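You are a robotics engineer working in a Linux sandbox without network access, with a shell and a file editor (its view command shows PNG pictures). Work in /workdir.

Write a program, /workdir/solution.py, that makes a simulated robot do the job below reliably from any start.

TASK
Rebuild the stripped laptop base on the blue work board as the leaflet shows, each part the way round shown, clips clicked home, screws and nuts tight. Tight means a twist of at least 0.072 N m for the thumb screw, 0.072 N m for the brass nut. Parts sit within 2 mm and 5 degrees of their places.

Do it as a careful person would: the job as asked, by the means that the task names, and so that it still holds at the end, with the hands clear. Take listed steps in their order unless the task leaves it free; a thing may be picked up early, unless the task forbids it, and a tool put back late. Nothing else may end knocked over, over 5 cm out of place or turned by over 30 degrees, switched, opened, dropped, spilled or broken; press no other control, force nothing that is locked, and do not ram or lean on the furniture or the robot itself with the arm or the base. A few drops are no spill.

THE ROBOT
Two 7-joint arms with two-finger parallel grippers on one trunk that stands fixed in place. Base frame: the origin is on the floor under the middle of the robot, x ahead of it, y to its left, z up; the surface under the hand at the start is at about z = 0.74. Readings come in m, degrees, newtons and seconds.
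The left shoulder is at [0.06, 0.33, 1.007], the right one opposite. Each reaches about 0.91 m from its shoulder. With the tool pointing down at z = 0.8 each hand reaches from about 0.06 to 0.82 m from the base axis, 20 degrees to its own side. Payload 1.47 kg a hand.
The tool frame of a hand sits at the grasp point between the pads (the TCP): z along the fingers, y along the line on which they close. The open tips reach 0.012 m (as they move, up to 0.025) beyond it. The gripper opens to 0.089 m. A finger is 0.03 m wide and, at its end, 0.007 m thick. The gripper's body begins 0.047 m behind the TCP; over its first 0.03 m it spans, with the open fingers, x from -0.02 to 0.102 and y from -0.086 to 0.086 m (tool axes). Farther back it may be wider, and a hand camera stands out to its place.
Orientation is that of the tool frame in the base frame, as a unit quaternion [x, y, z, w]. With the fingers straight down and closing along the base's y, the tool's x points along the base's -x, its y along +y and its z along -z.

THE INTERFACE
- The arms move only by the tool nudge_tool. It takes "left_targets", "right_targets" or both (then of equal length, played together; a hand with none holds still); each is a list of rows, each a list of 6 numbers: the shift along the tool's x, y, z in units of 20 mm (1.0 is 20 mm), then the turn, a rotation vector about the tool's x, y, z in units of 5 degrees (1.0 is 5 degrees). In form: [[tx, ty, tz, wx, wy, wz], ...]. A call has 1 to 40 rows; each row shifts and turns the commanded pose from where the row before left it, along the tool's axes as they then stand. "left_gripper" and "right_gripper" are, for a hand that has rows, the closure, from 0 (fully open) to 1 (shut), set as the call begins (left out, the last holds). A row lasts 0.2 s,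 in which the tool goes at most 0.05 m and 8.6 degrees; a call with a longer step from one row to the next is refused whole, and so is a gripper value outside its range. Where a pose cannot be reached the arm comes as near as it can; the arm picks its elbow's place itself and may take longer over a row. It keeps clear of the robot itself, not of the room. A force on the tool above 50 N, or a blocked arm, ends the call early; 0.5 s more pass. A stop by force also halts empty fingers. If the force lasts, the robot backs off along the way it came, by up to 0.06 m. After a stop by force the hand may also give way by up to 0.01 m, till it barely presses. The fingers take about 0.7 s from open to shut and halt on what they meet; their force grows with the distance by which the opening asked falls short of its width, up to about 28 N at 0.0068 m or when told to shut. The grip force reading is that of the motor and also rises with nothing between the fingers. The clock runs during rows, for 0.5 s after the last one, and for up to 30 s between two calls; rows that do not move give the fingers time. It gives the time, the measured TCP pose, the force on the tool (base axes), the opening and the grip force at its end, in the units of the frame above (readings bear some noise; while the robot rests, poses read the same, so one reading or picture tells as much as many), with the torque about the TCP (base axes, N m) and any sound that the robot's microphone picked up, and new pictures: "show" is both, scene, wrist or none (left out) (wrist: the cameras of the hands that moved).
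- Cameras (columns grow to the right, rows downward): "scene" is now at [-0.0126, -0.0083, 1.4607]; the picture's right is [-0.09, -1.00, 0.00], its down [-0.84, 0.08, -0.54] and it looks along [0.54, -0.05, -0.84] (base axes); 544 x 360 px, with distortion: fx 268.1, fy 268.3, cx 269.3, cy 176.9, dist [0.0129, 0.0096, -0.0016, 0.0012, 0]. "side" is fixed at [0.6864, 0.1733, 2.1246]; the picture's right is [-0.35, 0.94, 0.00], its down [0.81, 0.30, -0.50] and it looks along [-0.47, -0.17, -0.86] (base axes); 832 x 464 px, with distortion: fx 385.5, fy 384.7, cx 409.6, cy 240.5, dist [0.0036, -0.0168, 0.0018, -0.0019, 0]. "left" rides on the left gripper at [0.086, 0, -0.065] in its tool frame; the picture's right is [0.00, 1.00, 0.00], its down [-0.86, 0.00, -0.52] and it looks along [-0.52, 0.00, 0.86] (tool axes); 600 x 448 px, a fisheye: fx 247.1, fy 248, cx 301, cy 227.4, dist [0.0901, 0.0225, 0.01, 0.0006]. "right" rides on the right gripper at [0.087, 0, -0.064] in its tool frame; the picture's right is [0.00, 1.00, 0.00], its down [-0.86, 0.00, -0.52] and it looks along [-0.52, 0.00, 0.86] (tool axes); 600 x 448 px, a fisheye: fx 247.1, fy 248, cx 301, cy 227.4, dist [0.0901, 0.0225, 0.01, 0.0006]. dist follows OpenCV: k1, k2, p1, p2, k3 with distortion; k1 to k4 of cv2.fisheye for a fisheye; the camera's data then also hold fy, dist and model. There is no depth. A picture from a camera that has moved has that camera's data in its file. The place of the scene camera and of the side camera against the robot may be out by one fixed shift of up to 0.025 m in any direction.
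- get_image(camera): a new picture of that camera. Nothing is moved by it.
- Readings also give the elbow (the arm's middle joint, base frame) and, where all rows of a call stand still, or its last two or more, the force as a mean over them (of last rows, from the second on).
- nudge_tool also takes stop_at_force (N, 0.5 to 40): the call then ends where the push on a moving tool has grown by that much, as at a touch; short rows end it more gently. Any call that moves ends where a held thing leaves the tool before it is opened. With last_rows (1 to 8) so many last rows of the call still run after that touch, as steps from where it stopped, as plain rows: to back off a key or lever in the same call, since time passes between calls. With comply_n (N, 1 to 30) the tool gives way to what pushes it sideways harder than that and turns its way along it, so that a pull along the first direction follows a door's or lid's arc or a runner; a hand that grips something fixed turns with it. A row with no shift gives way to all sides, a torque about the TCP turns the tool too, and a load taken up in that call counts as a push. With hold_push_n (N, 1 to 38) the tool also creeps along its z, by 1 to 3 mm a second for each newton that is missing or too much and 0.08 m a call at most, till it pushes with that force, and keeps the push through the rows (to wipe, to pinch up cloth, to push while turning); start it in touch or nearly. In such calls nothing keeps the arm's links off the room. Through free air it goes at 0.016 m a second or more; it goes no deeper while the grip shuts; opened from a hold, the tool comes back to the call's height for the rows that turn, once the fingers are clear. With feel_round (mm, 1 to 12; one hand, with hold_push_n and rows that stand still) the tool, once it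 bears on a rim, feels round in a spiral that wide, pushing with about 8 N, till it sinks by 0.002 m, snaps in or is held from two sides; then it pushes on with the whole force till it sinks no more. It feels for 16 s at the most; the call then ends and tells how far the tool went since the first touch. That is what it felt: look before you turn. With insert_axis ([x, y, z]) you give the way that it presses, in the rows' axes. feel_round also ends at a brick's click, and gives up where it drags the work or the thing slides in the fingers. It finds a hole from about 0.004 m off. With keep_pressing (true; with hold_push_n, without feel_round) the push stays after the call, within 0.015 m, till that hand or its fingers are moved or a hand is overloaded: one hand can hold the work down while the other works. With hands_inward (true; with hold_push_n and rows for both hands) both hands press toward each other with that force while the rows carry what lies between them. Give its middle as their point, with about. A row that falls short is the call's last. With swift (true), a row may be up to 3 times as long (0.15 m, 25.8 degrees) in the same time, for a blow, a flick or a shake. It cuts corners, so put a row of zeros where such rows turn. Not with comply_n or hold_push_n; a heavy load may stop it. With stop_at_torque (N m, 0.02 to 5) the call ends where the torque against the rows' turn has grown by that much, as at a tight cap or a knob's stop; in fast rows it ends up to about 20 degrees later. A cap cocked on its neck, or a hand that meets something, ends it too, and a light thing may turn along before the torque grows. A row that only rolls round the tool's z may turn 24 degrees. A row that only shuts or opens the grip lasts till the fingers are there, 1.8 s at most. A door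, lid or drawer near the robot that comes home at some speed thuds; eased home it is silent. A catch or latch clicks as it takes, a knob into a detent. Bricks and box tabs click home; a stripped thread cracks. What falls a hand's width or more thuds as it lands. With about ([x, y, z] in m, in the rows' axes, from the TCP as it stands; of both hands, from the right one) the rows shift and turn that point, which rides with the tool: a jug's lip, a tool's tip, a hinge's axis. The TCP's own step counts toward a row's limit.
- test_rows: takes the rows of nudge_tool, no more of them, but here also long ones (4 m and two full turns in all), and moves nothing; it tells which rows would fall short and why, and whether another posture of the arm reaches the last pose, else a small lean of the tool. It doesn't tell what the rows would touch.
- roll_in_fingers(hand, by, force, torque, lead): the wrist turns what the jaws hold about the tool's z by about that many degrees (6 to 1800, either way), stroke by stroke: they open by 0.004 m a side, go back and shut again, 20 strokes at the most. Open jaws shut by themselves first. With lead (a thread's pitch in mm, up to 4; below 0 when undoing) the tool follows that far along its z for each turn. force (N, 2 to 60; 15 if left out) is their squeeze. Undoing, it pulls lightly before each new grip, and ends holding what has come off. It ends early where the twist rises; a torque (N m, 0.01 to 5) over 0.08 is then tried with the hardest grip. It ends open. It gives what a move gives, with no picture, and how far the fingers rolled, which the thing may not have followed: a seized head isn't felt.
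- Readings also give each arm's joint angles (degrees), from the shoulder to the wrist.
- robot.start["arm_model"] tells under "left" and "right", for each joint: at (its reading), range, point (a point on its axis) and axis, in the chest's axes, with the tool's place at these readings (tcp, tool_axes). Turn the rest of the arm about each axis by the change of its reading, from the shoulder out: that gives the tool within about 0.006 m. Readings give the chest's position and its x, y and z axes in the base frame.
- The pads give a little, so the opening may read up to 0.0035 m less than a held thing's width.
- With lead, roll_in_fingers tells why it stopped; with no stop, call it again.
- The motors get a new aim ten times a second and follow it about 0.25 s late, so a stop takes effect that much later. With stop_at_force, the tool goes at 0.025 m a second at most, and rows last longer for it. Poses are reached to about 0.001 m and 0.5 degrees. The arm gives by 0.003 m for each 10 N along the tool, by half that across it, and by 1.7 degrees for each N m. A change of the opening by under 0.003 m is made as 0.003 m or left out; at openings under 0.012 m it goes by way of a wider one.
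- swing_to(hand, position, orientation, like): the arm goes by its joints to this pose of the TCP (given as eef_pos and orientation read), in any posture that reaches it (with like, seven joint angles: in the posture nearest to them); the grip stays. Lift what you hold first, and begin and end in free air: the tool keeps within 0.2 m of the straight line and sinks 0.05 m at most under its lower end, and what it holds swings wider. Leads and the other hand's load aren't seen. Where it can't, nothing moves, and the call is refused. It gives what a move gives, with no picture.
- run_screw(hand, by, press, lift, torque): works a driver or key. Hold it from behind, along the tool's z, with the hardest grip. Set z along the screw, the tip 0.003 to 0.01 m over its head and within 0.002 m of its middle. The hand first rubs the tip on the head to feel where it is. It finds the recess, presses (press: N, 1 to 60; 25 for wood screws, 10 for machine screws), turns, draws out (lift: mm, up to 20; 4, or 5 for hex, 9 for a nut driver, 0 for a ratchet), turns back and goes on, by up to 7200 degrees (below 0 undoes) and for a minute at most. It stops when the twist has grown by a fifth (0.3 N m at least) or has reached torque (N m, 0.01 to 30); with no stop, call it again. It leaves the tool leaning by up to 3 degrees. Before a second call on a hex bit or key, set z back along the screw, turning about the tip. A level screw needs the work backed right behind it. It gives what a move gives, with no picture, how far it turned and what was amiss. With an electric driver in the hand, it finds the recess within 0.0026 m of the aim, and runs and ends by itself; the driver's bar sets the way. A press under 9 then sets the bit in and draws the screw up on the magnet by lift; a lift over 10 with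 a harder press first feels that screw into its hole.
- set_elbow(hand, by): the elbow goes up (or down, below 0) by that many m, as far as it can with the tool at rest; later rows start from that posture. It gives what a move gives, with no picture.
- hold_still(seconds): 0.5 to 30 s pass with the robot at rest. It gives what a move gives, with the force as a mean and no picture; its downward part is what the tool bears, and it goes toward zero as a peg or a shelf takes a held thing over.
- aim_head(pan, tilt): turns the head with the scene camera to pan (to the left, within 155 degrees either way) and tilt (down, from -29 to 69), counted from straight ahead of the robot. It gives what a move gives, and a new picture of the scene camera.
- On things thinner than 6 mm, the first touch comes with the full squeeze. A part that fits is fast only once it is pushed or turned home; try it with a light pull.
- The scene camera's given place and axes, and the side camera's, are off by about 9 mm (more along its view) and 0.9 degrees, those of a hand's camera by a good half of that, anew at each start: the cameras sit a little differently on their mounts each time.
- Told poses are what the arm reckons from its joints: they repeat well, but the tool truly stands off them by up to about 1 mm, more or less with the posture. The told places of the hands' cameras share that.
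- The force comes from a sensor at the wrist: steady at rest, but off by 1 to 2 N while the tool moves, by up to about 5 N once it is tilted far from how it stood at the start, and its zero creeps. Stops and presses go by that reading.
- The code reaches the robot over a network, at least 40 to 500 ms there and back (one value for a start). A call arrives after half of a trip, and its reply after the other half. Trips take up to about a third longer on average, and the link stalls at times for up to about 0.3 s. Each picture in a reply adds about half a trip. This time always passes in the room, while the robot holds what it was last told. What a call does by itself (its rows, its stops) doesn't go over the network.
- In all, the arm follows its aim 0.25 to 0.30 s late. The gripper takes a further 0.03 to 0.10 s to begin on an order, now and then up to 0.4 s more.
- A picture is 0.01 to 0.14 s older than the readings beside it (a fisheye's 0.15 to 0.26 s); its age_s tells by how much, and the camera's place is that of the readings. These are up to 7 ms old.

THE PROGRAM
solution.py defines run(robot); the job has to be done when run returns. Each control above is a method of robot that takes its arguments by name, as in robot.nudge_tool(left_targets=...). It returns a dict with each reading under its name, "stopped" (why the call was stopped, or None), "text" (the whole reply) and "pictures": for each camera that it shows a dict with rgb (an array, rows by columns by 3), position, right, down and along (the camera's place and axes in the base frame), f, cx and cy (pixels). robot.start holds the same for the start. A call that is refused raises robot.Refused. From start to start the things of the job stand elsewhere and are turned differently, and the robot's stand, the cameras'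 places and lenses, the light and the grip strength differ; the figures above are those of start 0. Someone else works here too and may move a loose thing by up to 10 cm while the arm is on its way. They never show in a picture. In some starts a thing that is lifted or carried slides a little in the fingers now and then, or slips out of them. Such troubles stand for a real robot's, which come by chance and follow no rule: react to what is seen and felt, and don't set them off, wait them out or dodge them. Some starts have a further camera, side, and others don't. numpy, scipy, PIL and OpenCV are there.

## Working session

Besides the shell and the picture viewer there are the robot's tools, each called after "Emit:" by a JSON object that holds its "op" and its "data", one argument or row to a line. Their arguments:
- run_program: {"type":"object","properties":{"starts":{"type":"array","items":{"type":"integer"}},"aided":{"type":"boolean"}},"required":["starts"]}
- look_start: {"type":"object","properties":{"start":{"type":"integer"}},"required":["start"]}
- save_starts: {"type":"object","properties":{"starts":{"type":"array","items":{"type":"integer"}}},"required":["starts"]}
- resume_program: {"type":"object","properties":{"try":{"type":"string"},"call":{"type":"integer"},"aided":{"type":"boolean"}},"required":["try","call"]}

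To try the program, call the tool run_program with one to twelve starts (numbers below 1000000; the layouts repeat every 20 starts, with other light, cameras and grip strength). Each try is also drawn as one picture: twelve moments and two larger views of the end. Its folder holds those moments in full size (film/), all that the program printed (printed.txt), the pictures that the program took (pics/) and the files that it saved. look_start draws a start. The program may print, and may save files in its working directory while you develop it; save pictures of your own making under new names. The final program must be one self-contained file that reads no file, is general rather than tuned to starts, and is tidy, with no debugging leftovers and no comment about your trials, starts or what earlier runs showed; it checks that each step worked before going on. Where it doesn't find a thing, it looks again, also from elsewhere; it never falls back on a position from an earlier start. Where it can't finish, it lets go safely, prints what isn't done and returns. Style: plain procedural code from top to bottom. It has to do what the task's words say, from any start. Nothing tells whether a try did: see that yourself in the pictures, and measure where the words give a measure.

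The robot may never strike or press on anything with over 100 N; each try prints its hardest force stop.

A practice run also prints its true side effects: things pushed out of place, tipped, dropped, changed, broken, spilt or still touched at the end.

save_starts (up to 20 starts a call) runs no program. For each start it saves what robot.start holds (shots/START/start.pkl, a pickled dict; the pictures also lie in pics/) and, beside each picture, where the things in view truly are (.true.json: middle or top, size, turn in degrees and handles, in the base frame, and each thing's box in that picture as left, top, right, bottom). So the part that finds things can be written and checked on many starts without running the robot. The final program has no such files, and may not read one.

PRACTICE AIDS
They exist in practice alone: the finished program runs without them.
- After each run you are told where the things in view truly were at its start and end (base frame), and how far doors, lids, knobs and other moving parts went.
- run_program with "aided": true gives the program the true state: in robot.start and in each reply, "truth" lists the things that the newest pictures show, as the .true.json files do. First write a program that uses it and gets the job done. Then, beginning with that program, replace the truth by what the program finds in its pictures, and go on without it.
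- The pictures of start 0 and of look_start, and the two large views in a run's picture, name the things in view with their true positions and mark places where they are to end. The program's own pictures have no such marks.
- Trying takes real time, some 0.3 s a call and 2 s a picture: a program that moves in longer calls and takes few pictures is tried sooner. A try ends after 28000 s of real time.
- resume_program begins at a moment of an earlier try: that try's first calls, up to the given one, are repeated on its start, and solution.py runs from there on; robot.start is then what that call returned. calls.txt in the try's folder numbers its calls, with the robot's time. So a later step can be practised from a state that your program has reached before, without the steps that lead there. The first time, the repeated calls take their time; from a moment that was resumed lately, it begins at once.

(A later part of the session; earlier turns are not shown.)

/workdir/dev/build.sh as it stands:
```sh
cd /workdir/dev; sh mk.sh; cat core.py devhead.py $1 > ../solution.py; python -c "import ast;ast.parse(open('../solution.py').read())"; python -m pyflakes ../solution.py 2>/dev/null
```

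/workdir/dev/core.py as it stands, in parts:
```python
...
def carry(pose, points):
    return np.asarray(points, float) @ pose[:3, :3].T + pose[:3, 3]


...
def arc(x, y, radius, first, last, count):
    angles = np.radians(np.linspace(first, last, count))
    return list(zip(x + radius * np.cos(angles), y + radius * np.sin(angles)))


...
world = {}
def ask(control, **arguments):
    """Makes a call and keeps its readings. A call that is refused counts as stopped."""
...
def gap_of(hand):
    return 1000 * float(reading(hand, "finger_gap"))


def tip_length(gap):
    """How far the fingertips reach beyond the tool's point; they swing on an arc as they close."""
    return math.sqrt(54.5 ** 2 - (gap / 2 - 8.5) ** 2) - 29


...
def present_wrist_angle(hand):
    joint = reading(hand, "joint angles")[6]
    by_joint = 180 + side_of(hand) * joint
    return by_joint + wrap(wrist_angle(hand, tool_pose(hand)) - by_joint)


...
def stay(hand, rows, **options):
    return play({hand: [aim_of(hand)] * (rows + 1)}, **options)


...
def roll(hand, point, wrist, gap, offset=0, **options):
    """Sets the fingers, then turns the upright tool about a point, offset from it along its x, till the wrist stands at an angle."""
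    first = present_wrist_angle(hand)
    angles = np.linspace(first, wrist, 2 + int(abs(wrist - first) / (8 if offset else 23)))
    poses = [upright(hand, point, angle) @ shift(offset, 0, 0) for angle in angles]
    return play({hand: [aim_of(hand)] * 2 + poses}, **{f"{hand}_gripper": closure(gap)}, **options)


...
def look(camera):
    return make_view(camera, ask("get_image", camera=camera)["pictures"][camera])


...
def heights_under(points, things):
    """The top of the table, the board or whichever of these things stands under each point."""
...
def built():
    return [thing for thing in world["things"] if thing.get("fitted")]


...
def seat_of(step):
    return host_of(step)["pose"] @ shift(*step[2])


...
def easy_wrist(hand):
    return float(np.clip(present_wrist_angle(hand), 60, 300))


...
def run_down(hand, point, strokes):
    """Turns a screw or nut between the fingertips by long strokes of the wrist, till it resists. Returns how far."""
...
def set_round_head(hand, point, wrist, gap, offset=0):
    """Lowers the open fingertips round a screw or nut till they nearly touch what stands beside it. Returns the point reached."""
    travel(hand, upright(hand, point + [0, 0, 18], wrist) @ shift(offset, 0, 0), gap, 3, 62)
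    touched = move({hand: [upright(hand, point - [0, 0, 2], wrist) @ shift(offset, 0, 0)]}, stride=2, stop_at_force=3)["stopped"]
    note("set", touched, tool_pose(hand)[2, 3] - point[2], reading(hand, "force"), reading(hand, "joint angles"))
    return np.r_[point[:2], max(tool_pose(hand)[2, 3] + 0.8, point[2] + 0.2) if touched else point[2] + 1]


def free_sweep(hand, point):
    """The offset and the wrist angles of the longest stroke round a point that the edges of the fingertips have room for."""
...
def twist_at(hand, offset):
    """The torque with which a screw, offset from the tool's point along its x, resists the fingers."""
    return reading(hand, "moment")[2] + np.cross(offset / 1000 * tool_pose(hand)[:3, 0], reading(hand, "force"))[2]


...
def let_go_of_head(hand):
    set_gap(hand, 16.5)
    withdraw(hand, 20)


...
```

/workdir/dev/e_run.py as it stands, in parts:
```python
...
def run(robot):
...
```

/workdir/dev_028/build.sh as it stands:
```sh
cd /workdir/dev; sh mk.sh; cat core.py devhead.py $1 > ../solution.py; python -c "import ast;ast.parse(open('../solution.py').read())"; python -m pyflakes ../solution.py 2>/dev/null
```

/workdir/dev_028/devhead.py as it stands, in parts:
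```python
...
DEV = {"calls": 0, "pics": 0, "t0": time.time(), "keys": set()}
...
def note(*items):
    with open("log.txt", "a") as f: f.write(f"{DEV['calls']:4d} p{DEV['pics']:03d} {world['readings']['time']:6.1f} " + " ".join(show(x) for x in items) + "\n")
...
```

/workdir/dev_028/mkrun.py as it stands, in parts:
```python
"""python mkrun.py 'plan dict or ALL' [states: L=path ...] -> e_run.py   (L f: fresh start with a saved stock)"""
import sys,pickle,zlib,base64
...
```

```bash
cd /workdir/runs; grep -m2 "moment" 038_start161/replies.txt; for d in 023_start1* 023_start20*; do echo $d; grep -h "STEP 8\|STEP 9\|STEP 12\|STEP 13\| rolled \|sweep\| edge \|roll_in" $d/log.txt | awk '/STEP/{printf "\n%s %s: ",$4,$5} / rolled [0-9]/{printf "R%d ",$5} /sweep/{printf "sweep %s %s %s ",$5,$6,$7} / edge /{printf "e%d ",$5} /roll_in/{printf "(%s%s) ",$8,($0~/twist/?"t":"")}'; echo; done; sed -n 139,160p ../dev/p2_models.py | cut -c1-200
```

```text
left_moment: [0.0, -0.02, 0.0]
right_moment: [-0.02, -0.02, 0.0]
023_start161

STEP 8: (21.0t) R2080 (1.0t) R2080 
STEP 9: sweep 9 169 256 e86 e86 e87 e87 e86 e86 e87 e87 e86 e87 e86 e87 e86 e86 e86 e86 e87 e63 e16 e68 e69 e69 e68 e4 e68 e8 e69 e11 
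STEP 12: (10.0t) R2080 (17.0t) R2080 
STEP 13: (1.0t) R1793 (1.0t) R1793 
023_start163

STEP 8: (11.0t) R2080 (120.0) R2080 (1.0t) R2110 (2.0t) R2110 
STEP 9: sweep 9 169 256 e86 e87 e87 e87 e87 e86 e86 e87 e87 e86 e86 e86 e49 e20 e24 e86 e28 e86 e86 e5 e7 e3 e6 
STEP 12: (17.0t) R2079 (22.0t) R2079 
STEP 13: (11.0t) R2080 (2.0t) R2080 
023_start205

STEP 8: (21.0t) R2078 (21.0t) R2078 
STEP 9: sweep 9 172 259 e87 e87 e87 e87 e86 e87 e86 e87 e87 e87 e87 e87 e87 e86 e69 e16 e23 e69 e2 e1 e2 
STEP 12: (47.0t) R2082 (1.0t) R2082 
STEP 13: (1.0t) R2079 (1.0t) R2079 
023_start209

STEP 8: (120.0) R1898 (1.0t) R2167 (17.0t) R2167 
STEP 9: sweep -9 64 154 e90 e90 e90 e90 e90 e90 e90 e90 e90 e90 e90 e90 e65 e54 e72 e72 e62 e73 e2 e72 e66 e72 e72 e41 e14 e37 e14 e12 e72 e72 e72 e55 e72 e15 e20 e72 e20 
STEP 12: (46.0t) R2079 (1.0t) R2079 
STEP 13: (10.0t) R1772 (10.0t) R1772 
    "screw": [
        disc(0, 0, 6.15, -9.6, -1.8, "any", "knurl", turn("x", 180)), disc(0, 0, 3.5, 0, 1.8, "knurl"), disc(0, 0, 1.45, -5.2, 0, "thread")],
    "processor": [
        prism([(17.5, 17.5), (-11.5, 17.5), (-17.5, 11.5), (-17.5, -17.5), (17.5, -17.5)], 0, 1.5, "green"),
        prism([(-6.5, 17.5), (-11.5, 17.5), (-17.5, 11.5), (-17.5, 6.5)], 1.5, 1.5, "gold"),
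        box(-11, 12.6, -12.6, 11, 1.5, 2.7, "white", corner=1.5)],
    "heat sink": [
        box(-16.7, 16.7, -19.7, 19.7, 0, 2, "copper", corner=1),
        box(-6, 6, 19.7, 34, 0, 1.6, "steel"), box(-6, 6, -34, -19.7, 0, 1.6, "steel"),
        *holes([(0, 28), (0, -28)], 1.9, 1.6),
        box(51, 100, -52.3, -42, -17, 1.5, "fins"),
        *pipe([(-13, 0), (16, 0), (28, -2.5), (35, -9), (38, -19), (39, -33), (43, -43), (54, -47), (100, -47)], 4.8, 2.9, "copper")],
    "nut": [
        disc(0, 0, 6.25, 1.2, 10, "brass", "dull brass"), disc(0, 0, 6.3, -1.5, -1.15, "brass", "dull brass", turn("x", 180)),
        disc(0, 0, 4.4, -1.2, 0, "brass", "dull brass", turn("x", 180)),
        *holes([(0, 0)], 1.6, 10)],
    "memory": [
        box(-15, 15, -34, 34, 1.2, 3, "green"),
        box(11, 15, -31.5, 9, 3, 3, "gold"), box(11, 15, 13, 32, 3, 3, "gold"),
        *[box(-12.4, 6.5, y - 6.5, y + 6.5, z, z + 1.2, "black") for y in (-24, -8, 8, 24) for z in (0, 3)]],
    "cell": [disc(0, 0, 10, 0, 3.2, "white", "steel")],
    "radio card": [
```

```bash
cd /workdir/dev; cat > xk.txt <<'EOF'
def watch(tag, hand, offset=0):
    look(hand)
    T = DEV["last"] or []
    T = T["things"] if isinstance(T, dict) else T
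    near = [t for t in T if ("screw" in t["name"] or "nut" in t["name"]) and math.dist(np.array(t["centre"][:2]) * 1000, DEV["seat"][:2, 3]) < 6]
    if not near:
        ask("get_image", camera="scene"); T = DEV.get("truth") or []; T = T["things"] if isinstance(T, dict) else T
        near = [t for t in T if ("screw" in t["name"] or "nut" in t["name"]) and math.dist(np.array(t["centre"][:2]) * 1000, DEV["seat"][:2, 3]) < 6]
    note("WATCH", tag, near[0]["yaw"] if near else None, near[0]["centre"][2] if near else None, f"{twist_at(hand, offset) - DEV.get('z', 0):.3f}", gap_of(hand), present_wrist_angle(hand))
    return near[0]["yaw"] if near else 0
def probe(hand, point, offset, hi, lo, opened):
    risen = 0
    for stroke in range(16):
        roll(hand, point, hi, opened, offset); world["aims"].pop(hand); stay(hand, 2); DEV["z"] = twist_at(hand, offset)
        watch("open", hand, offset)
        w = hi
        while w - 6 > lo:
            w -= 3 if risen else 6
            roll(hand, point, w, 4, offset)
            tw = twist_at(hand, offset) - DEV["z"]
            note("TW", f"{tw:.3f}", present_wrist_angle(hand), gap_of(hand))
            if abs(tw) > 0.024 or risen:
                watch("step", hand, offset)
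                risen = risen + 1 if risen or tw > 0.024 else 0
            if risen and risen % 6 == 0: break
        else:
            watch("end", hand, offset)
        if risen >= 12: break
        if risen and risen % 6 == 0: risen += 1
    return risen
def undo(hand, point, offset, hi, lo, opened, total):
    y = watch("undo0", hand, offset); done = 0
    for k in range(5):
        roll(hand, point, lo, opened, offset)
        roll(hand, point, min(hi, lo + max(total - done, 20)), 4, offset)
        z = watch("undo", hand, offset); done += (z - y + 30) % 360 - 30; y = z
        if done > total - 15: break
def tighten(step, hand):
    seat = DEV["seat"] = seat_of(step); rng = np.random.default_rng(world["layout"])
    note("PROBE", step[0], step[2][0])
    swept = carry(seat, [(*point, 0) for radius in (12, 18, 24) for point in arc(0, 0, radius, 0, 355, 72)])
    height = max(heights_under(swept, built()).max() - seat[2, 3], 4)
    point = set_round_head(hand, seat[:3, 3] + [0, 0, height + tip_length(12)], easy_wrist(hand), 19)
    watch("start", hand)
    if height > 6.6:
        for k in range(3): run_down(hand, point, 1); watch("D", hand)
        let_go_of_head(hand)
        head = seat[:3, 3] + [0, 0, 5 + tip_length(12)]
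        offset, wrists = free_sweep(hand, head); hi, lo = wrists[-1], wrists[0]
        point = set_round_head(hand, head, np.median(wrists), 16.5, offset)
        for k in range(int(900 / (hi - lo))):
            roll(hand, point, hi, 16.5, offset); roll(hand, point, lo, 4, offset, stop_at_torque=0.12); watch("e", hand, offset)
        probe(hand, point, offset, hi, lo, 16.5)
        undo(hand, point, offset, hi, lo, 16.5, rng.uniform(90, 170))
        resisted = [False] * 13
        while len(resisted) < 36 and sum(resisted[-7:]) < 5:
            roll(hand, point, hi, 16.5, offset); world["aims"].pop(hand); DEV["z"] = untwisted = twist_at(hand, offset)
            stopped = "torque grew" in roll(hand, point, lo, 4, offset, stop_at_torque=0.12)["text"]
            resisted.append(hi - present_wrist_angle(hand) < 40 if stopped else len(resisted) > 13 and twist_at(hand, offset) > untwisted + 0.055)
            watch("E" + "T" * stopped + "r" * int(resisted[-1]), hand, offset)
            if gap_of(hand) < 10.6: break
        for k in range(6):
            roll(hand, point, hi, 16.5, offset); world["aims"].pop(hand); DEV["z"] = twist_at(hand, offset)
            roll(hand, point, hi - 45, 0, offset); watch("F", hand, offset)
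    else:
        for k in range(6): run_down(hand, point, 1); watch("D", hand)
        probe(hand, point, 0, 300, 60, 19)
        undo(hand, point, 0, 310, 50, 19, rng.uniform(90, 250))
        for k in range(2):
            t = run_down(hand, point, 1); watch("D" + "T" * (t < 250), hand)
            if t < 250: break
        for wrist in (200, 150):
            roll(hand, point, wrist, 19); ask("roll_in_fingers", hand=hand, by=120, force=25, torque=0.12, lead=0.05); watch("A", hand)
        for torque in (0.15, 0.2):
            roll(hand, point, 180, 19); ask("roll_in_fingers", hand=hand, by=120, force=25, torque=torque, lead=0.05); watch(f"A{torque}", hand)
        for k in range(2):
            roll(hand, point, 180, 19); ask("roll_in_fingers", hand=hand, by=120, force=20, lead=0.05); watch("B", hand)
    let_go_of_head(hand)
    return True
globals().update(watch=watch, tighten=tighten, probe=probe, undo=undo)
EOF
python - <<'EOF'
import subprocess
code=open('xk.txt').read()
S={1:161,3:163,5:205,9:209,17:217,0:220,7:227,13:233,10:250,12:252,14:274,16:276}
plans={L:[code,7,9,8] if i%12 in (0,2,4,6,8,10,11) else [code,7,10,11,12] for i,L in enumerate(S)}
subprocess.run(['python','mkrun.py',repr(plans),'3600']+[f'{L}f=023_start{s}/state_stock.pkl' for L,s in S.items()])
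EOF
sh build.sh e_run.py
```

```text
(no output)
```

Emit:
{"op": "run_program", "data": {
  "starts": [161,163,205,209,217,220,227,233,250,252,274,276],
  "aided": true
}}

```text
start 161: the program ran to its end; ended at 933 s after 498 calls; force stops 0; side effects: lt screw is still touched; picture: runs/039_start161/film.png
truly, at the start (base frame, m): laptop speaker middle [0.269, 0.43, 0.754], turned -172.0 degrees; laptop speaker middle [0.386, 0.306, 0.754], turned -166.0 degrees; red port card middle [0.375, 0.225, 0.76], turned -90.0 degrees; orange switch card middle [0.368, 0.365, 0.76], turned -90.0 degrees; laptop mainboard middle [0.508, -0.27, 0.77], turned -90.0 degrees; socket processor middle [0.285, -0.052, 0.757], turned -90.0 degrees; laptop heat sink middle [0.36, -0.215, 0.761], turned -90.0 degrees; laptop fan middle [0.385, -0.335, 0.753], turned -90.0 degrees; power jack middle [0.248, 0.181, 0.754], turned -6.0 degrees; small drive middle [0.46, 0.235, 0.752], turned -90.0 degrees; thumb screw middle [0.244, 0.301, 0.754], turned 142.0 degrees; thumb screw middle [0.474, 0.423, 0.754], turned 148.0 degrees; brass nut middle [0.321, -0.434, 0.745], turned 152.0 degrees; brass nut middle [0.27, -0.175, 0.753], turned 100.0 degrees; laptop memory middle [0.285, 0.138, 0.758], turned -90.0 degrees; laptop memory middle [0.285, 0.036, 0.758], turned -90.0 degrees
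truly, at the end (base frame, m): laptop speaker middle [0.269, 0.43, 0.754], turned -172.0 degrees; laptop speaker middle [0.386, 0.306, 0.754], turned -166.0 degrees; red port card middle [0.375, 0.225, 0.76], turned -90.0 degrees; orange switch card middle [0.368, 0.365, 0.76], turned -90.0 degrees; laptop mainboard middle [0.423, -0.039, 0.766], turned -90.0 degrees; socket processor middle [0.285, -0.052, 0.757], turned -90.0 degrees; laptop heat sink middle [0.36, -0.215, 0.761], turned -90.0 degrees; laptop fan middle [0.385, -0.335, 0.753], turned -90.0 degrees; power jack middle [0.248, 0.181, 0.754], turned -6.0 degrees; small drive middle [0.46, 0.235, 0.752], turned -90.0 degrees; thumb screw middle [0.469, -0.047, 0.762], turned 96.0 degrees; thumb screw middle [0.377, 0.041, 0.763], turned -93.0 degrees; laptop memory middle [0.285, 0.138, 0.758], turned -90.0 degrees; laptop memory middle [0.285, 0.036, 0.758], turned -90.0 degrees; radio card middle [0.285, -0.118, 0.757], turned -90.0 degrees; clock cell middle [0.292, 0.22, 0.758], turned -90.0 degrees
Traceback (most recent call last):
  File "solution.py", line 2600, in run
    note("STEP", i, STEPS[i][0]); ok = do_step(STEPS[i]); save_state(i)
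                                       ~~~~~~~^^^^^^^^^^
  File "solution.py", line 2512, in do_step
    return _do_step(step)
  File "solution.py", line 2437, in do_step
    if hand and secure(thing, step, hand):
                ~~~~~~^^^^^^^^^^^^^^^^^^^
  File "solution.py", line 2379, in secure
    return screw_home(thing, step, hand, fast)
  File "solution.py", line 2362, in screw_home
    if tighten(step, hand):
       ~~~~~~~^^^^^^^^^^^^
  File "<string>", line 70, in tighten
TypeError: can't multiply sequence by non-int of type 'numpy.bool'

start 163: the program ran to its end; ended at 303 s after 206 calls; force stops 0; side effects: lt nut is still touched; picture: runs/039_start163/film.png
truly, at the start (base frame, m): laptop speaker middle [0.629, 0.496, 0.754], turned 82.0 degrees; laptop speaker middle [0.564, 0.511, 0.754], turned -122.0 degrees; red port card middle [0.525, 0.325, 0.76], turned -90.0 degrees; orange switch card middle [0.518, 0.465, 0.76], turned -90.0 degrees; laptop mainboard middle [0.658, -0.17, 0.77], turned -90.0 degrees; socket processor middle [0.435, 0.048, 0.757], turned -90.0 degrees; laptop heat sink middle [0.44, -0.098, 0.753], turned -83.0 degrees; laptop fan middle [0.452, -0.328, 0.752], turned -173.0 degrees; power jack middle [0.455, 0.354, 0.754], turned -26.0 degrees; small drive middle [0.61, 0.335, 0.752], turned -90.0 degrees; thumb screw middle [0.46, 0.542, 0.754], turned -95.0 degrees; thumb screw middle [0.437, 0.472, 0.754], turned -30.0 degrees; brass nut middle [0.392, -0.202, 0.753], turned -45.0 degrees; brass nut middle [0.54, -0.317, 0.753], turned 150.0 degrees; laptop memory middle [0.435, 0.238, 0.758], turned -90.0 degrees; laptop memory middle [0.435, 0.136, 0.758], turned -90.0 degrees
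truly, at the end (base frame, m): laptop speaker middle [0.629, 0.496, 0.754], turned 82.0 degrees; laptop speaker middle [0.564, 0.511, 0.754], turned -122.0 degrees; red port card middle [0.525, 0.325, 0.76], turned -90.0 degrees; orange switch card middle [0.518, 0.465, 0.76], turned -90.0 degrees; laptop mainboard middle [0.572, 0.062, 0.766], turned -90.0 degrees; socket processor middle [0.582, 0.028, 0.764], turned -90.0 degrees; laptop heat sink middle [0.624, 0.018, 0.764], turned -90.0 degrees; laptop fan middle [0.453, -0.329, 0.751], turned -174.0 degrees; power jack middle [0.455, 0.354, 0.754], turned -26.0 degrees; small drive middle [0.61, 0.335, 0.752], turned -90.0 degrees; brass nut middle [0.582, 0.056, 0.774], turned -89.0 degrees; brass nut middle [0.54, -0.317, 0.753], turned 150.0 degrees; laptop memory middle [0.435, 0.238, 0.758], turned -90.0 degrees; laptop memory middle [0.435, 0.136, 0.758], turned -90.0 degrees; radio card middle [0.435, -0.018, 0.757], turned -90.0 degrees; clock cell middle [0.442, 0.32, 0.758], turned -90.0 degrees
Traceback (most recent call last):
  File "solution.py", line 2600, in run
    note("STEP", i, STEPS[i][0]); ok = do_step(STEPS[i]); save_state(i)
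                                       ~~~~~~~^^^^^^^^^^
  File "solution.py", line 2512, in do_step
    return _do_step(step)
  File "solution.py", line 2437, in do_step
    if hand and secure(thing, step, hand):
                ~~~~~~^^^^^^^^^^^^^^^^^^^
  File "solution.py", line 2379, in secure
    return screw_home(thing, step, hand, fast)
  File "solution.py", line 2362, in screw_home
    if tighten(step, hand):
       ~~~~~~~^^^^^^^^^^^^
  File "<string>", line 70, in tighten
TypeError: can't multiply sequence by non-int of type 'numpy.bool'

start 205: the program ran to its end; ended at 763 s after 428 calls; force stops 0; side effects: lt screw is still touched; picture: runs/039_start205/film.png
truly, at the start (base frame, m): laptop speaker middle [0.501, 0.512, 0.754], turned 149.0 degrees; laptop speaker middle [0.575, 0.468, 0.754], turned 75.0 degrees; red port card middle [0.475, 0.275, 0.76], turned -90.0 degrees; orange switch card middle [0.468, 0.415, 0.76], turned -90.0 degrees; laptop mainboard middle [0.608, -0.22, 0.77], turned -90.0 degrees; socket processor middle [0.385, -0.002, 0.757], turned -90.0 degrees; laptop heat sink middle [0.381, -0.164, 0.753], turned -176.0 degrees; laptop fan middle [0.486, -0.177, 0.753], turned 138.0 degrees; power jack middle [0.324, 0.327, 0.747], turned 67.0 degrees; small drive middle [0.56, 0.285, 0.752], turned -90.0 degrees; thumb screw middle [0.395, 0.434, 0.754], turned 36.0 degrees; thumb screw middle [0.556, 0.405, 0.754], turned -40.0 degrees; brass nut middle [0.39, -0.321, 0.753], turned 7.0 degrees; brass nut middle [0.501, -0.365, 0.753], turned -102.0 degrees; laptop memory middle [0.385, 0.188, 0.758], turned -90.0 degrees; laptop memory middle [0.385, 0.086, 0.758], turned -90.0 degrees
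truly, at the end (base frame, m): laptop speaker middle [0.502, 0.515, 0.753], turned 153.0 degrees; laptop speaker middle [0.575, 0.468, 0.754], turned 75.0 degrees; red port card middle [0.475, 0.275, 0.76], turned -90.0 degrees; orange switch card middle [0.468, 0.415, 0.76], turned -90.0 degrees; laptop mainboard middle [0.522, 0.011, 0.766], turned -90.0 degrees; socket processor middle [0.385, -0.002, 0.757], turned -90.0 degrees; laptop heat sink middle [0.381, -0.165, 0.753], turned -176.0 degrees; laptop fan middle [0.486, -0.177, 0.753], turned 138.0 degrees; power jack middle [0.324, 0.327, 0.747], turned 67.0 degrees; small drive middle [0.56, 0.285, 0.752], turned -90.0 degrees; thumb screw middle [0.476, 0.091, 0.763], turned -125.0 degrees; thumb screw middle [0.568, 0.003, 0.762], turned 164.0 degrees; laptop memory middle [0.385, 0.188, 0.758], turned -90.0 degrees; laptop memory middle [0.385, 0.086, 0.758], turned -90.0 degrees; radio card middle [0.385, -0.068, 0.757], turned -90.0 degrees; clock cell middle [0.392, 0.27, 0.758], turned -90.0 degrees
Traceback (most recent call last):
  File "solution.py", line 2600, in run
    note("STEP", i, STEPS[i][0]); ok = do_step(STEPS[i]); save_state(i)
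                                       ~~~~~~~^^^^^^^^^^
  File "solution.py", line 2512, in do_step
    return _do_step(step)
  File "solution.py", line 2437, in do_step
    if hand and secure(thing, step, hand):
                ~~~~~~^^^^^^^^^^^^^^^^^^^
  File "solution.py", line 2379, in secure
    return screw_home(thing, step, hand, fast)
  File "solution.py", line 2362, in screw_home
    if tighten(step, hand):
       ~~~~~~~^^^^^^^^^^^^
  File "<string>", line 70, in tighten
TypeError: can't multiply sequence by non-int of type 'numpy.bool'

start 209: the program ran to its end; ended at 438 s after 240 calls; force stops 0; side effects: lt nut is still touched; picture: runs/039_start209/film.png
truly, at the start (base frame, m): laptop speaker middle [0.485, 0.415, 0.753], turned -15.0 degrees; laptop speaker middle [0.393, 0.208, 0.754], turned -172.0 degrees; red port card middle [0.475, 0.175, 0.76], turned -90.0 degrees; orange switch card middle [0.468, 0.315, 0.76], turned -90.0 degrees; laptop mainboard middle [0.608, -0.32, 0.77], turned -90.0 degrees; socket processor middle [0.385, -0.102, 0.757], turned -90.0 degrees; laptop heat sink middle [0.46, -0.265, 0.761], turned -90.0 degrees; laptop fan middle [0.471, -0.375, 0.753], turned -144.0 degrees; power jack middle [0.317, 0.339, 0.747], turned -60.0 degrees; small drive middle [0.56, 0.185, 0.752], turned -90.0 degrees; thumb screw middle [0.386, 0.324, 0.754], turned -84.0 degrees; thumb screw middle [0.371, 0.247, 0.754], turned 100.0 degrees; brass nut middle [0.404, -0.444, 0.753], turned -178.0 degrees; brass nut middle [0.328, -0.426, 0.746], turned -66.0 degrees; laptop memory middle [0.385, 0.088, 0.758], turned -90.0 degrees; laptop memory middle [0.385, -0.014, 0.758], turned -90.0 degrees
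truly, at the end (base frame, m): laptop speaker middle [0.485, 0.416, 0.753], turned -15.0 degrees; laptop speaker middle [0.393, 0.208, 0.754], turned -172.0 degrees; red port card middle [0.475, 0.175, 0.76], turned -90.0 degrees; orange switch card middle [0.468, 0.315, 0.76], turned -90.0 degrees; laptop mainboard middle [0.523, -0.087, 0.766], turned -90.0 degrees; socket processor middle [0.533, -0.121, 0.764], turned -90.0 degrees; laptop heat sink middle [0.574, -0.13, 0.764], turned -90.0 degrees; laptop fan middle [0.471, -0.375, 0.753], turned -144.0 degrees; power jack middle [0.317, 0.339, 0.747], turned -60.0 degrees; small drive middle [0.56, 0.185, 0.752], turned -90.0 degrees; thumb screw middle [0.387, 0.323, 0.754], turned -57.0 degrees; thumb screw middle [0.372, 0.248, 0.754], turned 59.0 degrees; brass nut middle [0.533, -0.093, 0.774], turned -161.0 degrees; brass nut middle [0.328, -0.426, 0.746], turned -66.0 degrees; laptop memory middle [0.385, 0.088, 0.758], turned -90.0 degrees; laptop memory middle [0.385, -0.014, 0.758], turned -90.0 degrees
Traceback (most recent call last):
  File "solution.py", line 2600, in run
    note("STEP", i, STEPS[i][0]); ok = do_step(STEPS[i]); save_state(i)
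                                       ~~~~~~~^^^^^^^^^^
  File "solution.py", line 2512, in do_step
    return _do_step(step)
  File "solution.py", line 2437, in do_step
    if hand and secure(thing, step, hand):
                ~~~~~~^^^^^^^^^^^^^^^^^^^
  File "solution.py", line 2379, in secure
    return screw_home(thing, step, hand, fast)
  File "solution.py", line 2362, in screw_home
    if tighten(step, hand):
       ~~~~~~~^^^^^^^^^^^^
  File "<string>", line 70, in tighten
TypeError: can't multiply sequence by non-int of type 'numpy.bool'

start 217: the program ran to its end; ended at 1138 s after 625 calls; force stops 0; side effects: lt screw is still touched; picture: runs/039_start217/film.png
truly, at the start (base frame, m): laptop speaker middle [0.557, 0.467, 0.753], turned 109.0 degrees; laptop speaker middle [0.384, 0.285, 0.753], turned -120.0 degrees; red port card middle [0.525, 0.225, 0.76], turned -90.0 degrees; orange switch card middle [0.518, 0.365, 0.76], turned -90.0 degrees; laptop mainboard middle [0.658, -0.27, 0.77], turned -90.0 degrees; socket processor middle [0.435, -0.052, 0.757], turned -90.0 degrees; laptop heat sink middle [0.508, -0.213, 0.753], turned 74.0 degrees; laptop fan middle [0.47, -0.347, 0.753], turned -5.0 degrees; power jack middle [0.469, 0.254, 0.754], turned -46.0 degrees; small drive middle [0.61, 0.235, 0.752], turned -90.0 degrees; thumb screw middle [0.444, 0.419, 0.754], turned -81.0 degrees; thumb screw middle [0.587, 0.405, 0.754], turned -28.0 degrees; brass nut middle [0.375, -0.225, 0.745], turned -27.0 degrees; brass nut middle [0.499, -0.433, 0.745], turned -71.0 degrees; laptop memory middle [0.435, 0.138, 0.758], turned -90.0 degrees; laptop memory middle [0.435, 0.036, 0.758], turned -90.0 degrees
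truly, at the end (base frame, m): laptop speaker middle [0.557, 0.468, 0.753], turned 109.0 degrees; laptop speaker middle [0.382, 0.285, 0.752], turned -118.0 degrees; red port card middle [0.525, 0.225, 0.76], turned -90.0 degrees; orange switch card middle [0.518, 0.365, 0.76], turned -90.0 degrees; laptop mainboard middle [0.573, -0.039, 0.766], turned -90.0 degrees; socket processor middle [0.435, -0.052, 0.757], turned -90.0 degrees; laptop heat sink middle [0.515, -0.206, 0.753], turned 62.0 degrees; laptop fan middle [0.47, -0.348, 0.753], turned -5.0 degrees; power jack middle [0.469, 0.254, 0.754], turned -46.0 degrees; small drive middle [0.61, 0.235, 0.752], turned -90.0 degrees; thumb screw middle [0.527, 0.042, 0.762], turned 164.0 degrees; thumb screw middle [0.619, -0.047, 0.762], turned -162.0 degrees; brass nut middle [0.375, -0.225, 0.745], turned -27.0 degrees; brass nut middle [0.499, -0.433, 0.745], turned -71.0 degrees; laptop memory middle [0.435, 0.138, 0.758], turned -90.0 degrees; laptop memory middle [0.435, 0.036, 0.758], turned -90.0 degrees
Traceback (most recent call last):
  File "solution.py", line 2600, in run
    note("STEP", i, STEPS[i][0]); ok = do_step(STEPS[i]); save_state(i)
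                                       ~~~~~~~^^^^^^^^^^
  File "solution.py", line 2512, in do_step
    return _do_step(step)
  File "solution.py", line 2437, in do_step
    if hand and secure(thing, step, hand):
                ~~~~~~^^^^^^^^^^^^^^^^^^^
  File "solution.py", line 2379, in secure
    return screw_home(thing, step, hand, fast)
  File "solution.py", line 2362, in screw_home
    if tighten(step, hand):
       ~~~~~~~^^^^^^^^^^^^
  File "<string>", line 70, in tighten
TypeError: can't multiply sequence by non-int of type 'numpy.bool'

start 220: the program ran to its end; ended at 338 s after 234 calls; force stops 0; side effects: lt nut is still touched; picture: runs/039_start220/film.png
truly, at the start (base frame, m): laptop speaker middle [0.382, 0.252, 0.754], turned -94.0 degrees; laptop speaker middle [0.452, 0.357, 0.754], turned -94.0 degrees; red port card middle [0.425, 0.125, 0.76], turned -90.0 degrees; orange switch card middle [0.418, 0.265, 0.76], turned -90.0 degrees; laptop mainboard middle [0.558, -0.37, 0.77], turned -90.0 degrees; socket processor middle [0.335, -0.152, 0.757], turned -90.0 degrees; laptop heat sink middle [0.41, -0.315, 0.761], turned -90.0 degrees; laptop fan middle [0.352, -0.508, 0.753], turned 88.0 degrees; power jack middle [0.312, 0.243, 0.754], turned -163.0 degrees; small drive middle [0.51, 0.135, 0.752], turned -90.0 degrees; thumb screw middle [0.487, 0.358, 0.754], turned 88.0 degrees; thumb screw middle [0.281, 0.273, 0.746], turned -34.0 degrees; brass nut middle [0.485, -0.466, 0.753], turned -30.0 degrees; brass nut middle [0.314, -0.292, 0.753], turned -47.0 degrees; laptop memory middle [0.335, 0.038, 0.758], turned -90.0 degrees; laptop memory middle [0.335, -0.064, 0.758], turned -90.0 degrees
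truly, at the end (base frame, m): laptop speaker middle [0.382, 0.252, 0.754], turned -94.0 degrees; laptop speaker middle [0.452, 0.357, 0.754], turned -94.0 degrees; red port card middle [0.425, 0.125, 0.76], turned -90.0 degrees; orange switch card middle [0.418, 0.265, 0.76], turned -90.0 degrees; laptop mainboard middle [0.473, -0.138, 0.766], turned -90.0 degrees; socket processor middle [0.483, -0.172, 0.764], turned -90.0 degrees; laptop heat sink middle [0.524, -0.181, 0.764], turned -90.0 degrees; laptop fan middle [0.352, -0.508, 0.753], turned 88.0 degrees; power jack middle [0.312, 0.243, 0.754], turned -163.0 degrees; small drive middle [0.51, 0.135, 0.752], turned -90.0 degrees; thumb screw middle [0.488, 0.359, 0.754], turned 38.0 degrees; thumb screw middle [0.281, 0.273, 0.746], turned -34.0 degrees; brass nut middle [0.485, -0.466, 0.753], turned -30.0 degrees; brass nut middle [0.483, -0.144, 0.774], turned -5.0 degrees; laptop memory middle [0.335, 0.038, 0.758], turned -90.0 degrees; laptop memory middle [0.335, -0.064, 0.758], turned -90.0 degrees
Traceback (most recent call last):
  File "solution.py", line 2600, in run
    note("STEP", i, STEPS[i][0]); ok = do_step(STEPS[i]); save_state(i)
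                                       ~~~~~~~^^^^^^^^^^
  File "solution.py", line 2512, in do_step
    return _do_step(step)
  File "solution.py", line 2437, in do_step
    if hand and secure(thing, step, hand):
                ~~~~~~^^^^^^^^^^^^^^^^^^^
  File "solution.py", line 2379, in secure
    return screw_home(thing, step, hand, fast)
  File "solution.py", line 2362, in screw_home
    if tighten(step, hand):
       ~~~~~~~^^^^^^^^^^^^
  File "<string>", line 70, in tighten
TypeError: can't multiply sequence by non-int of type 'numpy.bool'

start 227: the program ran to its end; ended at 817 s after 448 calls; force stops 0; side effects: lt screw is still touched; picture: runs/039_start227/film.png
truly, at the start (base frame, m): laptop speaker middle [0.604, 0.44, 0.754], turned 31.0 degrees; laptop speaker middle [0.401, 0.326, 0.754], turned -76.0 degrees; red port card middle [0.525, 0.275, 0.76], turned -90.0 degrees; orange switch card middle [0.518, 0.415, 0.76], turned -90.0 degrees; laptop mainboard middle [0.658, -0.22, 0.77], turned -90.0 degrees; socket processor middle [0.435, -0.002, 0.757], turned -90.0 degrees; laptop heat sink middle [0.51, -0.165, 0.761], turned -90.0 degrees; laptop fan middle [0.406, -0.33, 0.753], turned -41.0 degrees; power jack middle [0.529, 0.533, 0.748], turned -17.0 degrees; small drive middle [0.61, 0.285, 0.752], turned -90.0 degrees; thumb screw middle [0.576, 0.49, 0.754], turned -63.0 degrees; thumb screw middle [0.44, 0.494, 0.754], turned 152.0 degrees; brass nut middle [0.524, -0.328, 0.753], turned -94.0 degrees; brass nut middle [0.401, -0.122, 0.753], turned 108.0 degrees; laptop memory middle [0.435, 0.188, 0.758], turned -90.0 degrees; laptop memory middle [0.435, 0.086, 0.758], turned -90.0 degrees
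truly, at the end (base frame, m): laptop speaker middle [0.604, 0.44, 0.754], turned 31.0 degrees; laptop speaker middle [0.401, 0.326, 0.754], turned -76.0 degrees; red port card middle [0.525, 0.275, 0.76], turned -90.0 degrees; orange switch card middle [0.518, 0.415, 0.76], turned -90.0 degrees; laptop mainboard middle [0.572, 0.011, 0.766], turned -90.0 degrees; socket processor middle [0.435, -0.002, 0.757], turned -90.0 degrees; laptop heat sink middle [0.51, -0.165, 0.761], turned -90.0 degrees; laptop fan middle [0.406, -0.33, 0.753], turned -41.0 degrees; power jack middle [0.529, 0.533, 0.748], turned -17.0 degrees; small drive middle [0.61, 0.285, 0.752], turned -90.0 degrees; thumb screw middle [0.618, 0.003, 0.762], turned 140.0 degrees; thumb screw middle [0.526, 0.091, 0.763], turned 178.0 degrees; brass nut middle [0.401, -0.122, 0.753], turned 108.0 degrees; laptop memory middle [0.435, 0.188, 0.758], turned -90.0 degrees; laptop memory middle [0.435, 0.086, 0.758], turned -90.0 degrees; radio card middle [0.435, -0.068, 0.757], turned -90.0 degrees
Traceback (most recent call last):
  File "solution.py", line 2600, in run
    note("STEP", i, STEPS[i][0]); ok = do_step(STEPS[i]); save_state(i)
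                                       ~~~~~~~^^^^^^^^^^
  File "solution.py", line 2512, in do_step
    return _do_step(step)
  File "solution.py", line 2437, in do_step
    if hand and secure(thing, step, hand):
                ~~~~~~^^^^^^^^^^^^^^^^^^^
  File "solution.py", line 2379, in secure
    return screw_home(thing, step, hand, fast)
  File "solution.py", line 2362, in screw_home
    if tighten(step, hand):
       ~~~~~~~^^^^^^^^^^^^
  File "<string>", line 70, in tighten
TypeError: can't multiply sequence by non-int of type 'numpy.bool'

start 233: the program ran to its end; ended at 321 s after 233 calls; force stops 0; side effects: lt nut is still touched; picture: runs/039_start233/film.png
truly, at the start (base frame, m): laptop speaker middle [0.387, 0.357, 0.754], turned 0.0 degrees; laptop speaker middle [0.311, 0.276, 0.754], turned -53.0 degrees; red port card middle [0.375, 0.125, 0.76], turned -90.0 degrees; orange switch card middle [0.368, 0.265, 0.76], turned -90.0 degrees; laptop mainboard middle [0.508, -0.37, 0.77], turned -90.0 degrees; socket processor middle [0.285, -0.152, 0.757], turned -90.0 degrees; laptop heat sink middle [0.36, -0.315, 0.761], turned -90.0 degrees; laptop fan middle [0.342, -0.525, 0.752], turned 162.0 degrees; power jack middle [0.48, 0.249, 0.754], turned -150.0 degrees; small drive middle [0.46, 0.135, 0.752], turned -90.0 degrees; thumb screw middle [0.247, -0.044, 0.754], turned -87.0 degrees; thumb screw middle [0.398, 0.196, 0.754], turned -108.0 degrees; brass nut middle [0.369, -0.399, 0.753], turned 177.0 degrees; brass nut middle [0.233, -0.417, 0.745], turned -124.0 degrees; laptop memory middle [0.285, 0.038, 0.758], turned -90.0 degrees; laptop memory middle [0.285, -0.064, 0.758], turned -90.0 degrees
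truly, at the end (base frame, m): laptop speaker middle [0.387, 0.357, 0.754], turned 0.0 degrees; laptop speaker middle [0.311, 0.276, 0.754], turned -53.0 degrees; red port card middle [0.375, 0.125, 0.76], turned -90.0 degrees; orange switch card middle [0.368, 0.265, 0.76], turned -90.0 degrees; laptop mainboard middle [0.422, -0.138, 0.766], turned -90.0 degrees; socket processor middle [0.432, -0.172, 0.764], turned -90.0 degrees; laptop heat sink middle [0.474, -0.182, 0.764], turned -90.0 degrees; laptop fan middle [0.342, -0.526, 0.752], turned 162.0 degrees; power jack middle [0.48, 0.249, 0.754], turned -150.0 degrees; small drive middle [0.46, 0.135, 0.752], turned -90.0 degrees; thumb screw middle [0.248, -0.045, 0.754], turned -60.0 degrees; thumb screw middle [0.399, 0.194, 0.754], turned -71.0 degrees; brass nut middle [0.433, -0.144, 0.774], turned -149.0 degrees; brass nut middle [0.233, -0.417, 0.745], turned -124.0 degrees; laptop memory middle [0.285, 0.038, 0.758], turned -90.0 degrees; laptop memory middle [0.285, -0.064, 0.758], turned -90.0 degrees
Traceback (most recent call last):
  File "solution.py", line 2600, in run
    note("STEP", i, STEPS[i][0]); ok = do_step(STEPS[i]); save_state(i)
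                                       ~~~~~~~^^^^^^^^^^
  File "solution.py", line 2512, in do_step
    return _do_step(step)
  File "solution.py", line 2437, in do_step
    if hand and secure(thing, step, hand):
                ~~~~~~^^^^^^^^^^^^^^^^^^^
  File "solution.py", line 2379, in secure
    return screw_home(thing, step, hand, fast)
  File "solution.py", line 2362, in screw_home
    if tighten(step, hand):
       ~~~~~~~^^^^^^^^^^^^
  File "<string>", line 70, in tighten
TypeError: can't multiply sequence by non-int of type 'numpy.bool'

start 250: the program ran to its end; ended at 937 s after 464 calls; force stops 0; side effects: lt main is still touched; lt screw is still touched; picture: runs/039_start250/film.png
truly, at the start (base frame, m): laptop speaker middle [0.405, 0.319, 0.754], turned 123.0 degrees; laptop speaker middle [0.538, 0.294, 0.754], turned 17.0 degrees; red port card middle [0.525, 0.225, 0.76], turned -90.0 degrees; orange switch card middle [0.518, 0.365, 0.76], turned -90.0 degrees; laptop mainboard middle [0.658, -0.27, 0.77], turned -90.0 degrees; socket processor middle [0.435, -0.052, 0.757], turned -90.0 degrees; laptop heat sink middle [0.51, -0.215, 0.761], turned -90.0 degrees; laptop fan middle [0.386, -0.238, 0.752], turned -131.0 degrees; power jack middle [0.392, 0.193, 0.754], turned -29.0 degrees; small drive middle [0.61, 0.235, 0.752], turned -90.0 degrees; thumb screw middle [0.66, 0.44, 0.754], turned -76.0 degrees; thumb screw middle [0.449, 0.427, 0.754], turned -97.0 degrees; brass nut middle [0.469, -0.387, 0.753], turned 39.0 degrees; brass nut middle [0.51, -0.295, 0.753], turned 171.0 degrees; laptop memory middle [0.435, 0.138, 0.758], turned -90.0 degrees; laptop memory middle [0.435, 0.036, 0.758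], turned -90.0 degrees
truly, at the end (base frame, m): laptop speaker middle [0.405, 0.319, 0.754], turned 123.0 degrees; laptop speaker middle [0.538, 0.294, 0.754], turned 17.0 degrees; red port card middle [0.525, 0.225, 0.76], turned -90.0 degrees; orange switch card middle [0.518, 0.365, 0.76], turned -90.0 degrees; laptop mainboard middle [0.572, -0.038, 0.766], turned -90.0 degrees; socket processor middle [0.435, -0.052, 0.757], turned -90.0 degrees; laptop heat sink middle [0.51, -0.215, 0.761], turned -90.0 degrees; laptop fan middle [0.383, -0.238, 0.752], turned -131.0 degrees; power jack middle [0.392, 0.193, 0.754], turned -29.0 degrees; small drive middle [0.61, 0.235, 0.752], turned -90.0 degrees; thumb screw middle [0.618, -0.045, 0.762], turned -161.0 degrees; thumb screw middle [0.526, 0.043, 0.763], turned 30.0 degrees; brass nut middle [0.469, -0.387, 0.753], turned 39.0 degrees; laptop memory middle [0.435, 0.138, 0.758], turned -90.0 degrees; laptop memory middle [0.435, 0.036, 0.758], turned -90.0 degrees; radio card middle [0.435, -0.118, 0.757], turned -90.0 degrees
Traceback (most recent call last):
  File "solution.py", line 2600, in run
    note("STEP", i, STEPS[i][0]); ok = do_step(STEPS[i]); save_state(i)
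                                       ~~~~~~~^^^^^^^^^^
  File "solution.py", line 2512, in do_step
    return _do_step(step)
  File "solution.py", line 2437, in do_step
    if hand and secure(thing, step, hand):
                ~~~~~~^^^^^^^^^^^^^^^^^^^
  File "solution.py", line 2379, in secure
    return screw_home(thing, step, hand, fast)
  File "solution.py", line 2362, in screw_home
    if tighten(step, hand):
       ~~~~~~~^^^^^^^^^^^^
  File "<string>", line 70, in tighten
TypeError: can't multiply sequence by non-int of type 'numpy.bool'

start 252: the program ran to its end; ended at 565 s after 332 calls; force stops 0; side effects: lt nut is still touched; picture: runs/039_start252/film.png
truly, at the start (base frame, m): laptop speaker middle [0.546, 0.492, 0.754], turned 19.0 degrees; laptop speaker middle [0.414, 0.502, 0.754], turned -7.0 degrees; red port card middle [0.475, 0.275, 0.76], turned -90.0 degrees; orange switch card middle [0.468, 0.415, 0.76], turned -90.0 degrees; laptop mainboard middle [0.608, -0.22, 0.77], turned -90.0 degrees; socket processor middle [0.385, -0.002, 0.757], turned -90.0 degrees; laptop heat sink middle [0.46, -0.165, 0.761], turned -90.0 degrees; laptop fan middle [0.335, -0.216, 0.752], turned -124.0 degrees; power jack middle [0.582, 0.434, 0.754], turned -27.0 degrees; small drive middle [0.56, 0.285, 0.752], turned -90.0 degrees; thumb screw middle [0.354, 0.435, 0.754], turned -84.0 degrees; thumb screw middle [0.358, 0.283, 0.754], turned 19.0 degrees; brass nut middle [0.321, 0.028, 0.745], turned -69.0 degrees; brass nut middle [0.46, -0.307, 0.753], turned 120.0 degrees; laptop memory middle [0.385, 0.188, 0.758], turned -90.0 degrees; laptop memory middle [0.385, 0.086, 0.758], turned -90.0 degrees
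truly, at the end (base frame, m): laptop speaker middle [0.546, 0.492, 0.754], turned 19.0 degrees; laptop speaker middle [0.414, 0.502, 0.754], turned -7.0 degrees; red port card middle [0.475, 0.275, 0.76], turned -90.0 degrees; orange switch card middle [0.468, 0.415, 0.76], turned -90.0 degrees; laptop mainboard middle [0.522, 0.012, 0.766], turned -90.0 degrees; socket processor middle [0.532, -0.022, 0.764], turned -90.0 degrees; laptop heat sink middle [0.573, -0.031, 0.764], turned -90.0 degrees; laptop fan middle [0.333, -0.216, 0.752], turned -124.0 degrees; power jack middle [0.582, 0.434, 0.754], turned -27.0 degrees; small drive middle [0.56, 0.285, 0.752], turned -90.0 degrees; thumb screw middle [0.354, 0.435, 0.754], turned -84.0 degrees; thumb screw middle [0.358, 0.283, 0.754], turned 19.0 degrees; brass nut middle [0.532, 0.006, 0.774], turned -96.0 degrees; brass nut middle [0.46, -0.307, 0.753], turned 120.0 degrees; laptop memory middle [0.385, 0.188, 0.758], turned -90.0 degrees; laptop memory middle [0.385, 0.086, 0.758], turned -90.0 degrees
Traceback (most recent call last):
  File "solution.py", line 2600, in run
    note("STEP", i, STEPS[i][0]); ok = do_step(STEPS[i]); save_state(i)
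                                       ~~~~~~~^^^^^^^^^^
  File "solution.py", line 2512, in do_step
    return _do_step(step)
  File "solution.py", line 2437, in do_step
    if hand and secure(thing, step, hand):
                ~~~~~~^^^^^^^^^^^^^^^^^^^
  File "solution.py", line 2379, in secure
    return screw_home(thing, step, hand, fast)
  File "solution.py", line 2362, in screw_home
    if tighten(step, hand):
       ~~~~~~~^^^^^^^^^^^^
  File "<string>", line 70, in tighten
TypeError: can't multiply sequence by non-int of type 'numpy.bool'

start 274: the program ran to its end; ended at 966 s after 447 calls; force stops 0; side effects: lt main is still touched; lt screw is still touched; picture: runs/039_start274/film.png
truly, at the start (base frame, m): laptop speaker middle [0.391, 0.41, 0.754], turned 38.0 degrees; laptop speaker middle [0.526, 0.313, 0.754], turned 73.0 degrees; red port card middle [0.475, 0.225, 0.76], turned -90.0 degrees; orange switch card middle [0.468, 0.365, 0.76], turned -90.0 degrees; laptop mainboard middle [0.608, -0.27, 0.77], turned -90.0 degrees; socket processor middle [0.385, -0.052, 0.757], turned -90.0 degrees; laptop heat sink middle [0.418, -0.211, 0.759], turned 62.0 degrees; laptop fan middle [0.458, -0.431, 0.751], turned -150.0 degrees; power jack middle [0.329, 0.319, 0.746], turned 99.0 degrees; small drive middle [0.56, 0.235, 0.752], turned -90.0 degrees; thumb screw middle [0.342, 0.083, 0.754], turned -90.0 degrees; thumb screw middle [0.532, 0.457, 0.754], turned -12.0 degrees; brass nut middle [0.329, -0.367, 0.745], turned -41.0 degrees; brass nut middle [0.416, -0.295, 0.753], turned 11.0 degrees; laptop memory middle [0.385, 0.138, 0.758], turned -90.0 degrees; laptop memory middle [0.385, 0.036, 0.758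], turned -90.0 degrees
truly, at the end (base frame, m): laptop speaker middle [0.391, 0.41, 0.754], turned 38.0 degrees; laptop speaker middle [0.526, 0.313, 0.754], turned 73.0 degrees; red port card middle [0.475, 0.225, 0.76], turned -90.0 degrees; orange switch card middle [0.468, 0.365, 0.76], turned -90.0 degrees; laptop mainboard middle [0.522, -0.038, 0.766], turned -90.0 degrees; socket processor middle [0.385, -0.052, 0.757], turned -90.0 degrees; laptop heat sink middle [0.418, -0.211, 0.759], turned 62.0 degrees; laptop fan middle [0.459, -0.432, 0.751], turned -150.0 degrees; power jack middle [0.329, 0.319, 0.746], turned 99.0 degrees; small drive middle [0.56, 0.235, 0.752], turned -90.0 degrees; thumb screw middle [0.569, -0.046, 0.762], turned -173.0 degrees; thumb screw middle [0.477, 0.042, 0.764], turned 18.0 degrees; laptop memory middle [0.385, 0.138, 0.758], turned -90.0 degrees; laptop memory middle [0.385, 0.036, 0.758], turned -90.0 degrees; radio card middle [0.385, -0.118, 0.757], turned -90.0 degrees; clock cell middle [0.392, 0.22, 0.758], turned -90.0 degrees
Traceback (most recent call last):
  File "solution.py", line 2600, in run
    note("STEP", i, STEPS[i][0]); ok = do_step(STEPS[i]); save_state(i)
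                                       ~~~~~~~^^^^^^^^^^
  File "solution.py", line 2512, in do_step
    return _do_step(step)
  File "solution.py", line 2437, in do_step
    if hand and secure(thing, step, hand):
                ~~~~~~^^^^^^^^^^^^^^^^^^^
  File "solution.py", line 2379, in secure
    return screw_home(thing, step, hand, fast)
  File "solution.py", line 2362, in screw_home
    if tighten(step, hand):
       ~~~~~~~^^^^^^^^^^^^
  File "<string>", line 70, in tighten
TypeError: can't multiply sequence by non-int of type 'numpy.bool'

start 276: the program ran to its end; ended at 951 s after 439 calls; force stops 0; side effects: lt screw is still touched; picture: runs/039_start276/film.png
truly, at the start (base frame, m): laptop speaker middle [0.561, 0.351, 0.754], turned -59.0 degrees; laptop speaker middle [0.392, 0.036, 0.754], turned -78.0 degrees; red port card middle [0.525, 0.125, 0.76], turned -90.0 degrees; orange switch card middle [0.518, 0.265, 0.76], turned -90.0 degrees; laptop mainboard middle [0.658, -0.37, 0.77], turned -90.0 degrees; socket processor middle [0.435, -0.152, 0.757], turned -90.0 degrees; laptop heat sink middle [0.51, -0.315, 0.761], turned -90.0 degrees; laptop fan middle [0.385, -0.323, 0.752], turned -54.0 degrees; power jack middle [0.426, 0.183, 0.754], turned 32.0 degrees; small drive middle [0.61, 0.135, 0.752], turned -90.0 degrees; thumb screw middle [0.481, 0.355, 0.754], turned -9.0 degrees; thumb screw middle [0.472, 0.097, 0.754], turned -9.0 degrees; brass nut middle [0.425, -0.428, 0.753], turned -68.0 degrees; brass nut middle [0.54, -0.403, 0.753], turned 64.0 degrees; laptop memory middle [0.435, 0.038, 0.758], turned -90.0 degrees; laptop memory middle [0.435, -0.064, 0.758], turned -90.0 degrees
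truly, at the end (base frame, m): laptop speaker middle [0.561, 0.351, 0.754], turned -59.0 degrees; laptop speaker middle [0.392, 0.036, 0.754], turned -78.0 degrees; red port card middle [0.525, 0.125, 0.76], turned -90.0 degrees; orange switch card middle [0.518, 0.265, 0.76], turned -90.0 degrees; laptop mainboard middle [0.572, -0.139, 0.766], turned -90.0 degrees; socket processor middle [0.435, -0.152, 0.757], turned -90.0 degrees; laptop heat sink middle [0.51, -0.315, 0.761], turned -90.0 degrees; laptop fan middle [0.382, -0.324, 0.751], turned -54.0 degrees; power jack middle [0.426, 0.183, 0.754], turned 32.0 degrees; small drive middle [0.61, 0.135, 0.752], turned -90.0 degrees; thumb screw middle [0.526, -0.059, 0.763], turned -25.0 degrees; thumb screw middle [0.618, -0.147, 0.762], turned 171.0 degrees; laptop memory middle [0.435, 0.038, 0.758], turned -90.0 degrees; laptop memory middle [0.435, -0.064, 0.758], turned -90.0 degrees; radio card middle [0.435, -0.218, 0.757], turned -90.0 degrees; clock cell middle [0.442, 0.12, 0.758], turned -90.0 degrees
Traceback (most recent call last):
  File "solution.py", line 2600, in run
    note("STEP", i, STEPS[i][0]); ok = do_step(STEPS[i]); save_state(i)
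                                       ~~~~~~~^^^^^^^^^^
  File "solution.py", line 2512, in do_step
    return _do_step(step)
  File "solution.py", line 2437, in do_step
    if hand and secure(thing, step, hand):
                ~~~~~~^^^^^^^^^^^^^^^^^^^
  File "solution.py", line 2379, in secure
    return screw_home(thing, step, hand, fast)
  File "solution.py", line 2362, in screw_home
    if tighten(step, hand):
       ~~~~~~~^^^^^^^^^^^^
  File "<string>", line 70, in tighten
TypeError: can't multiply sequence by non-int of type 'numpy.bool'
```

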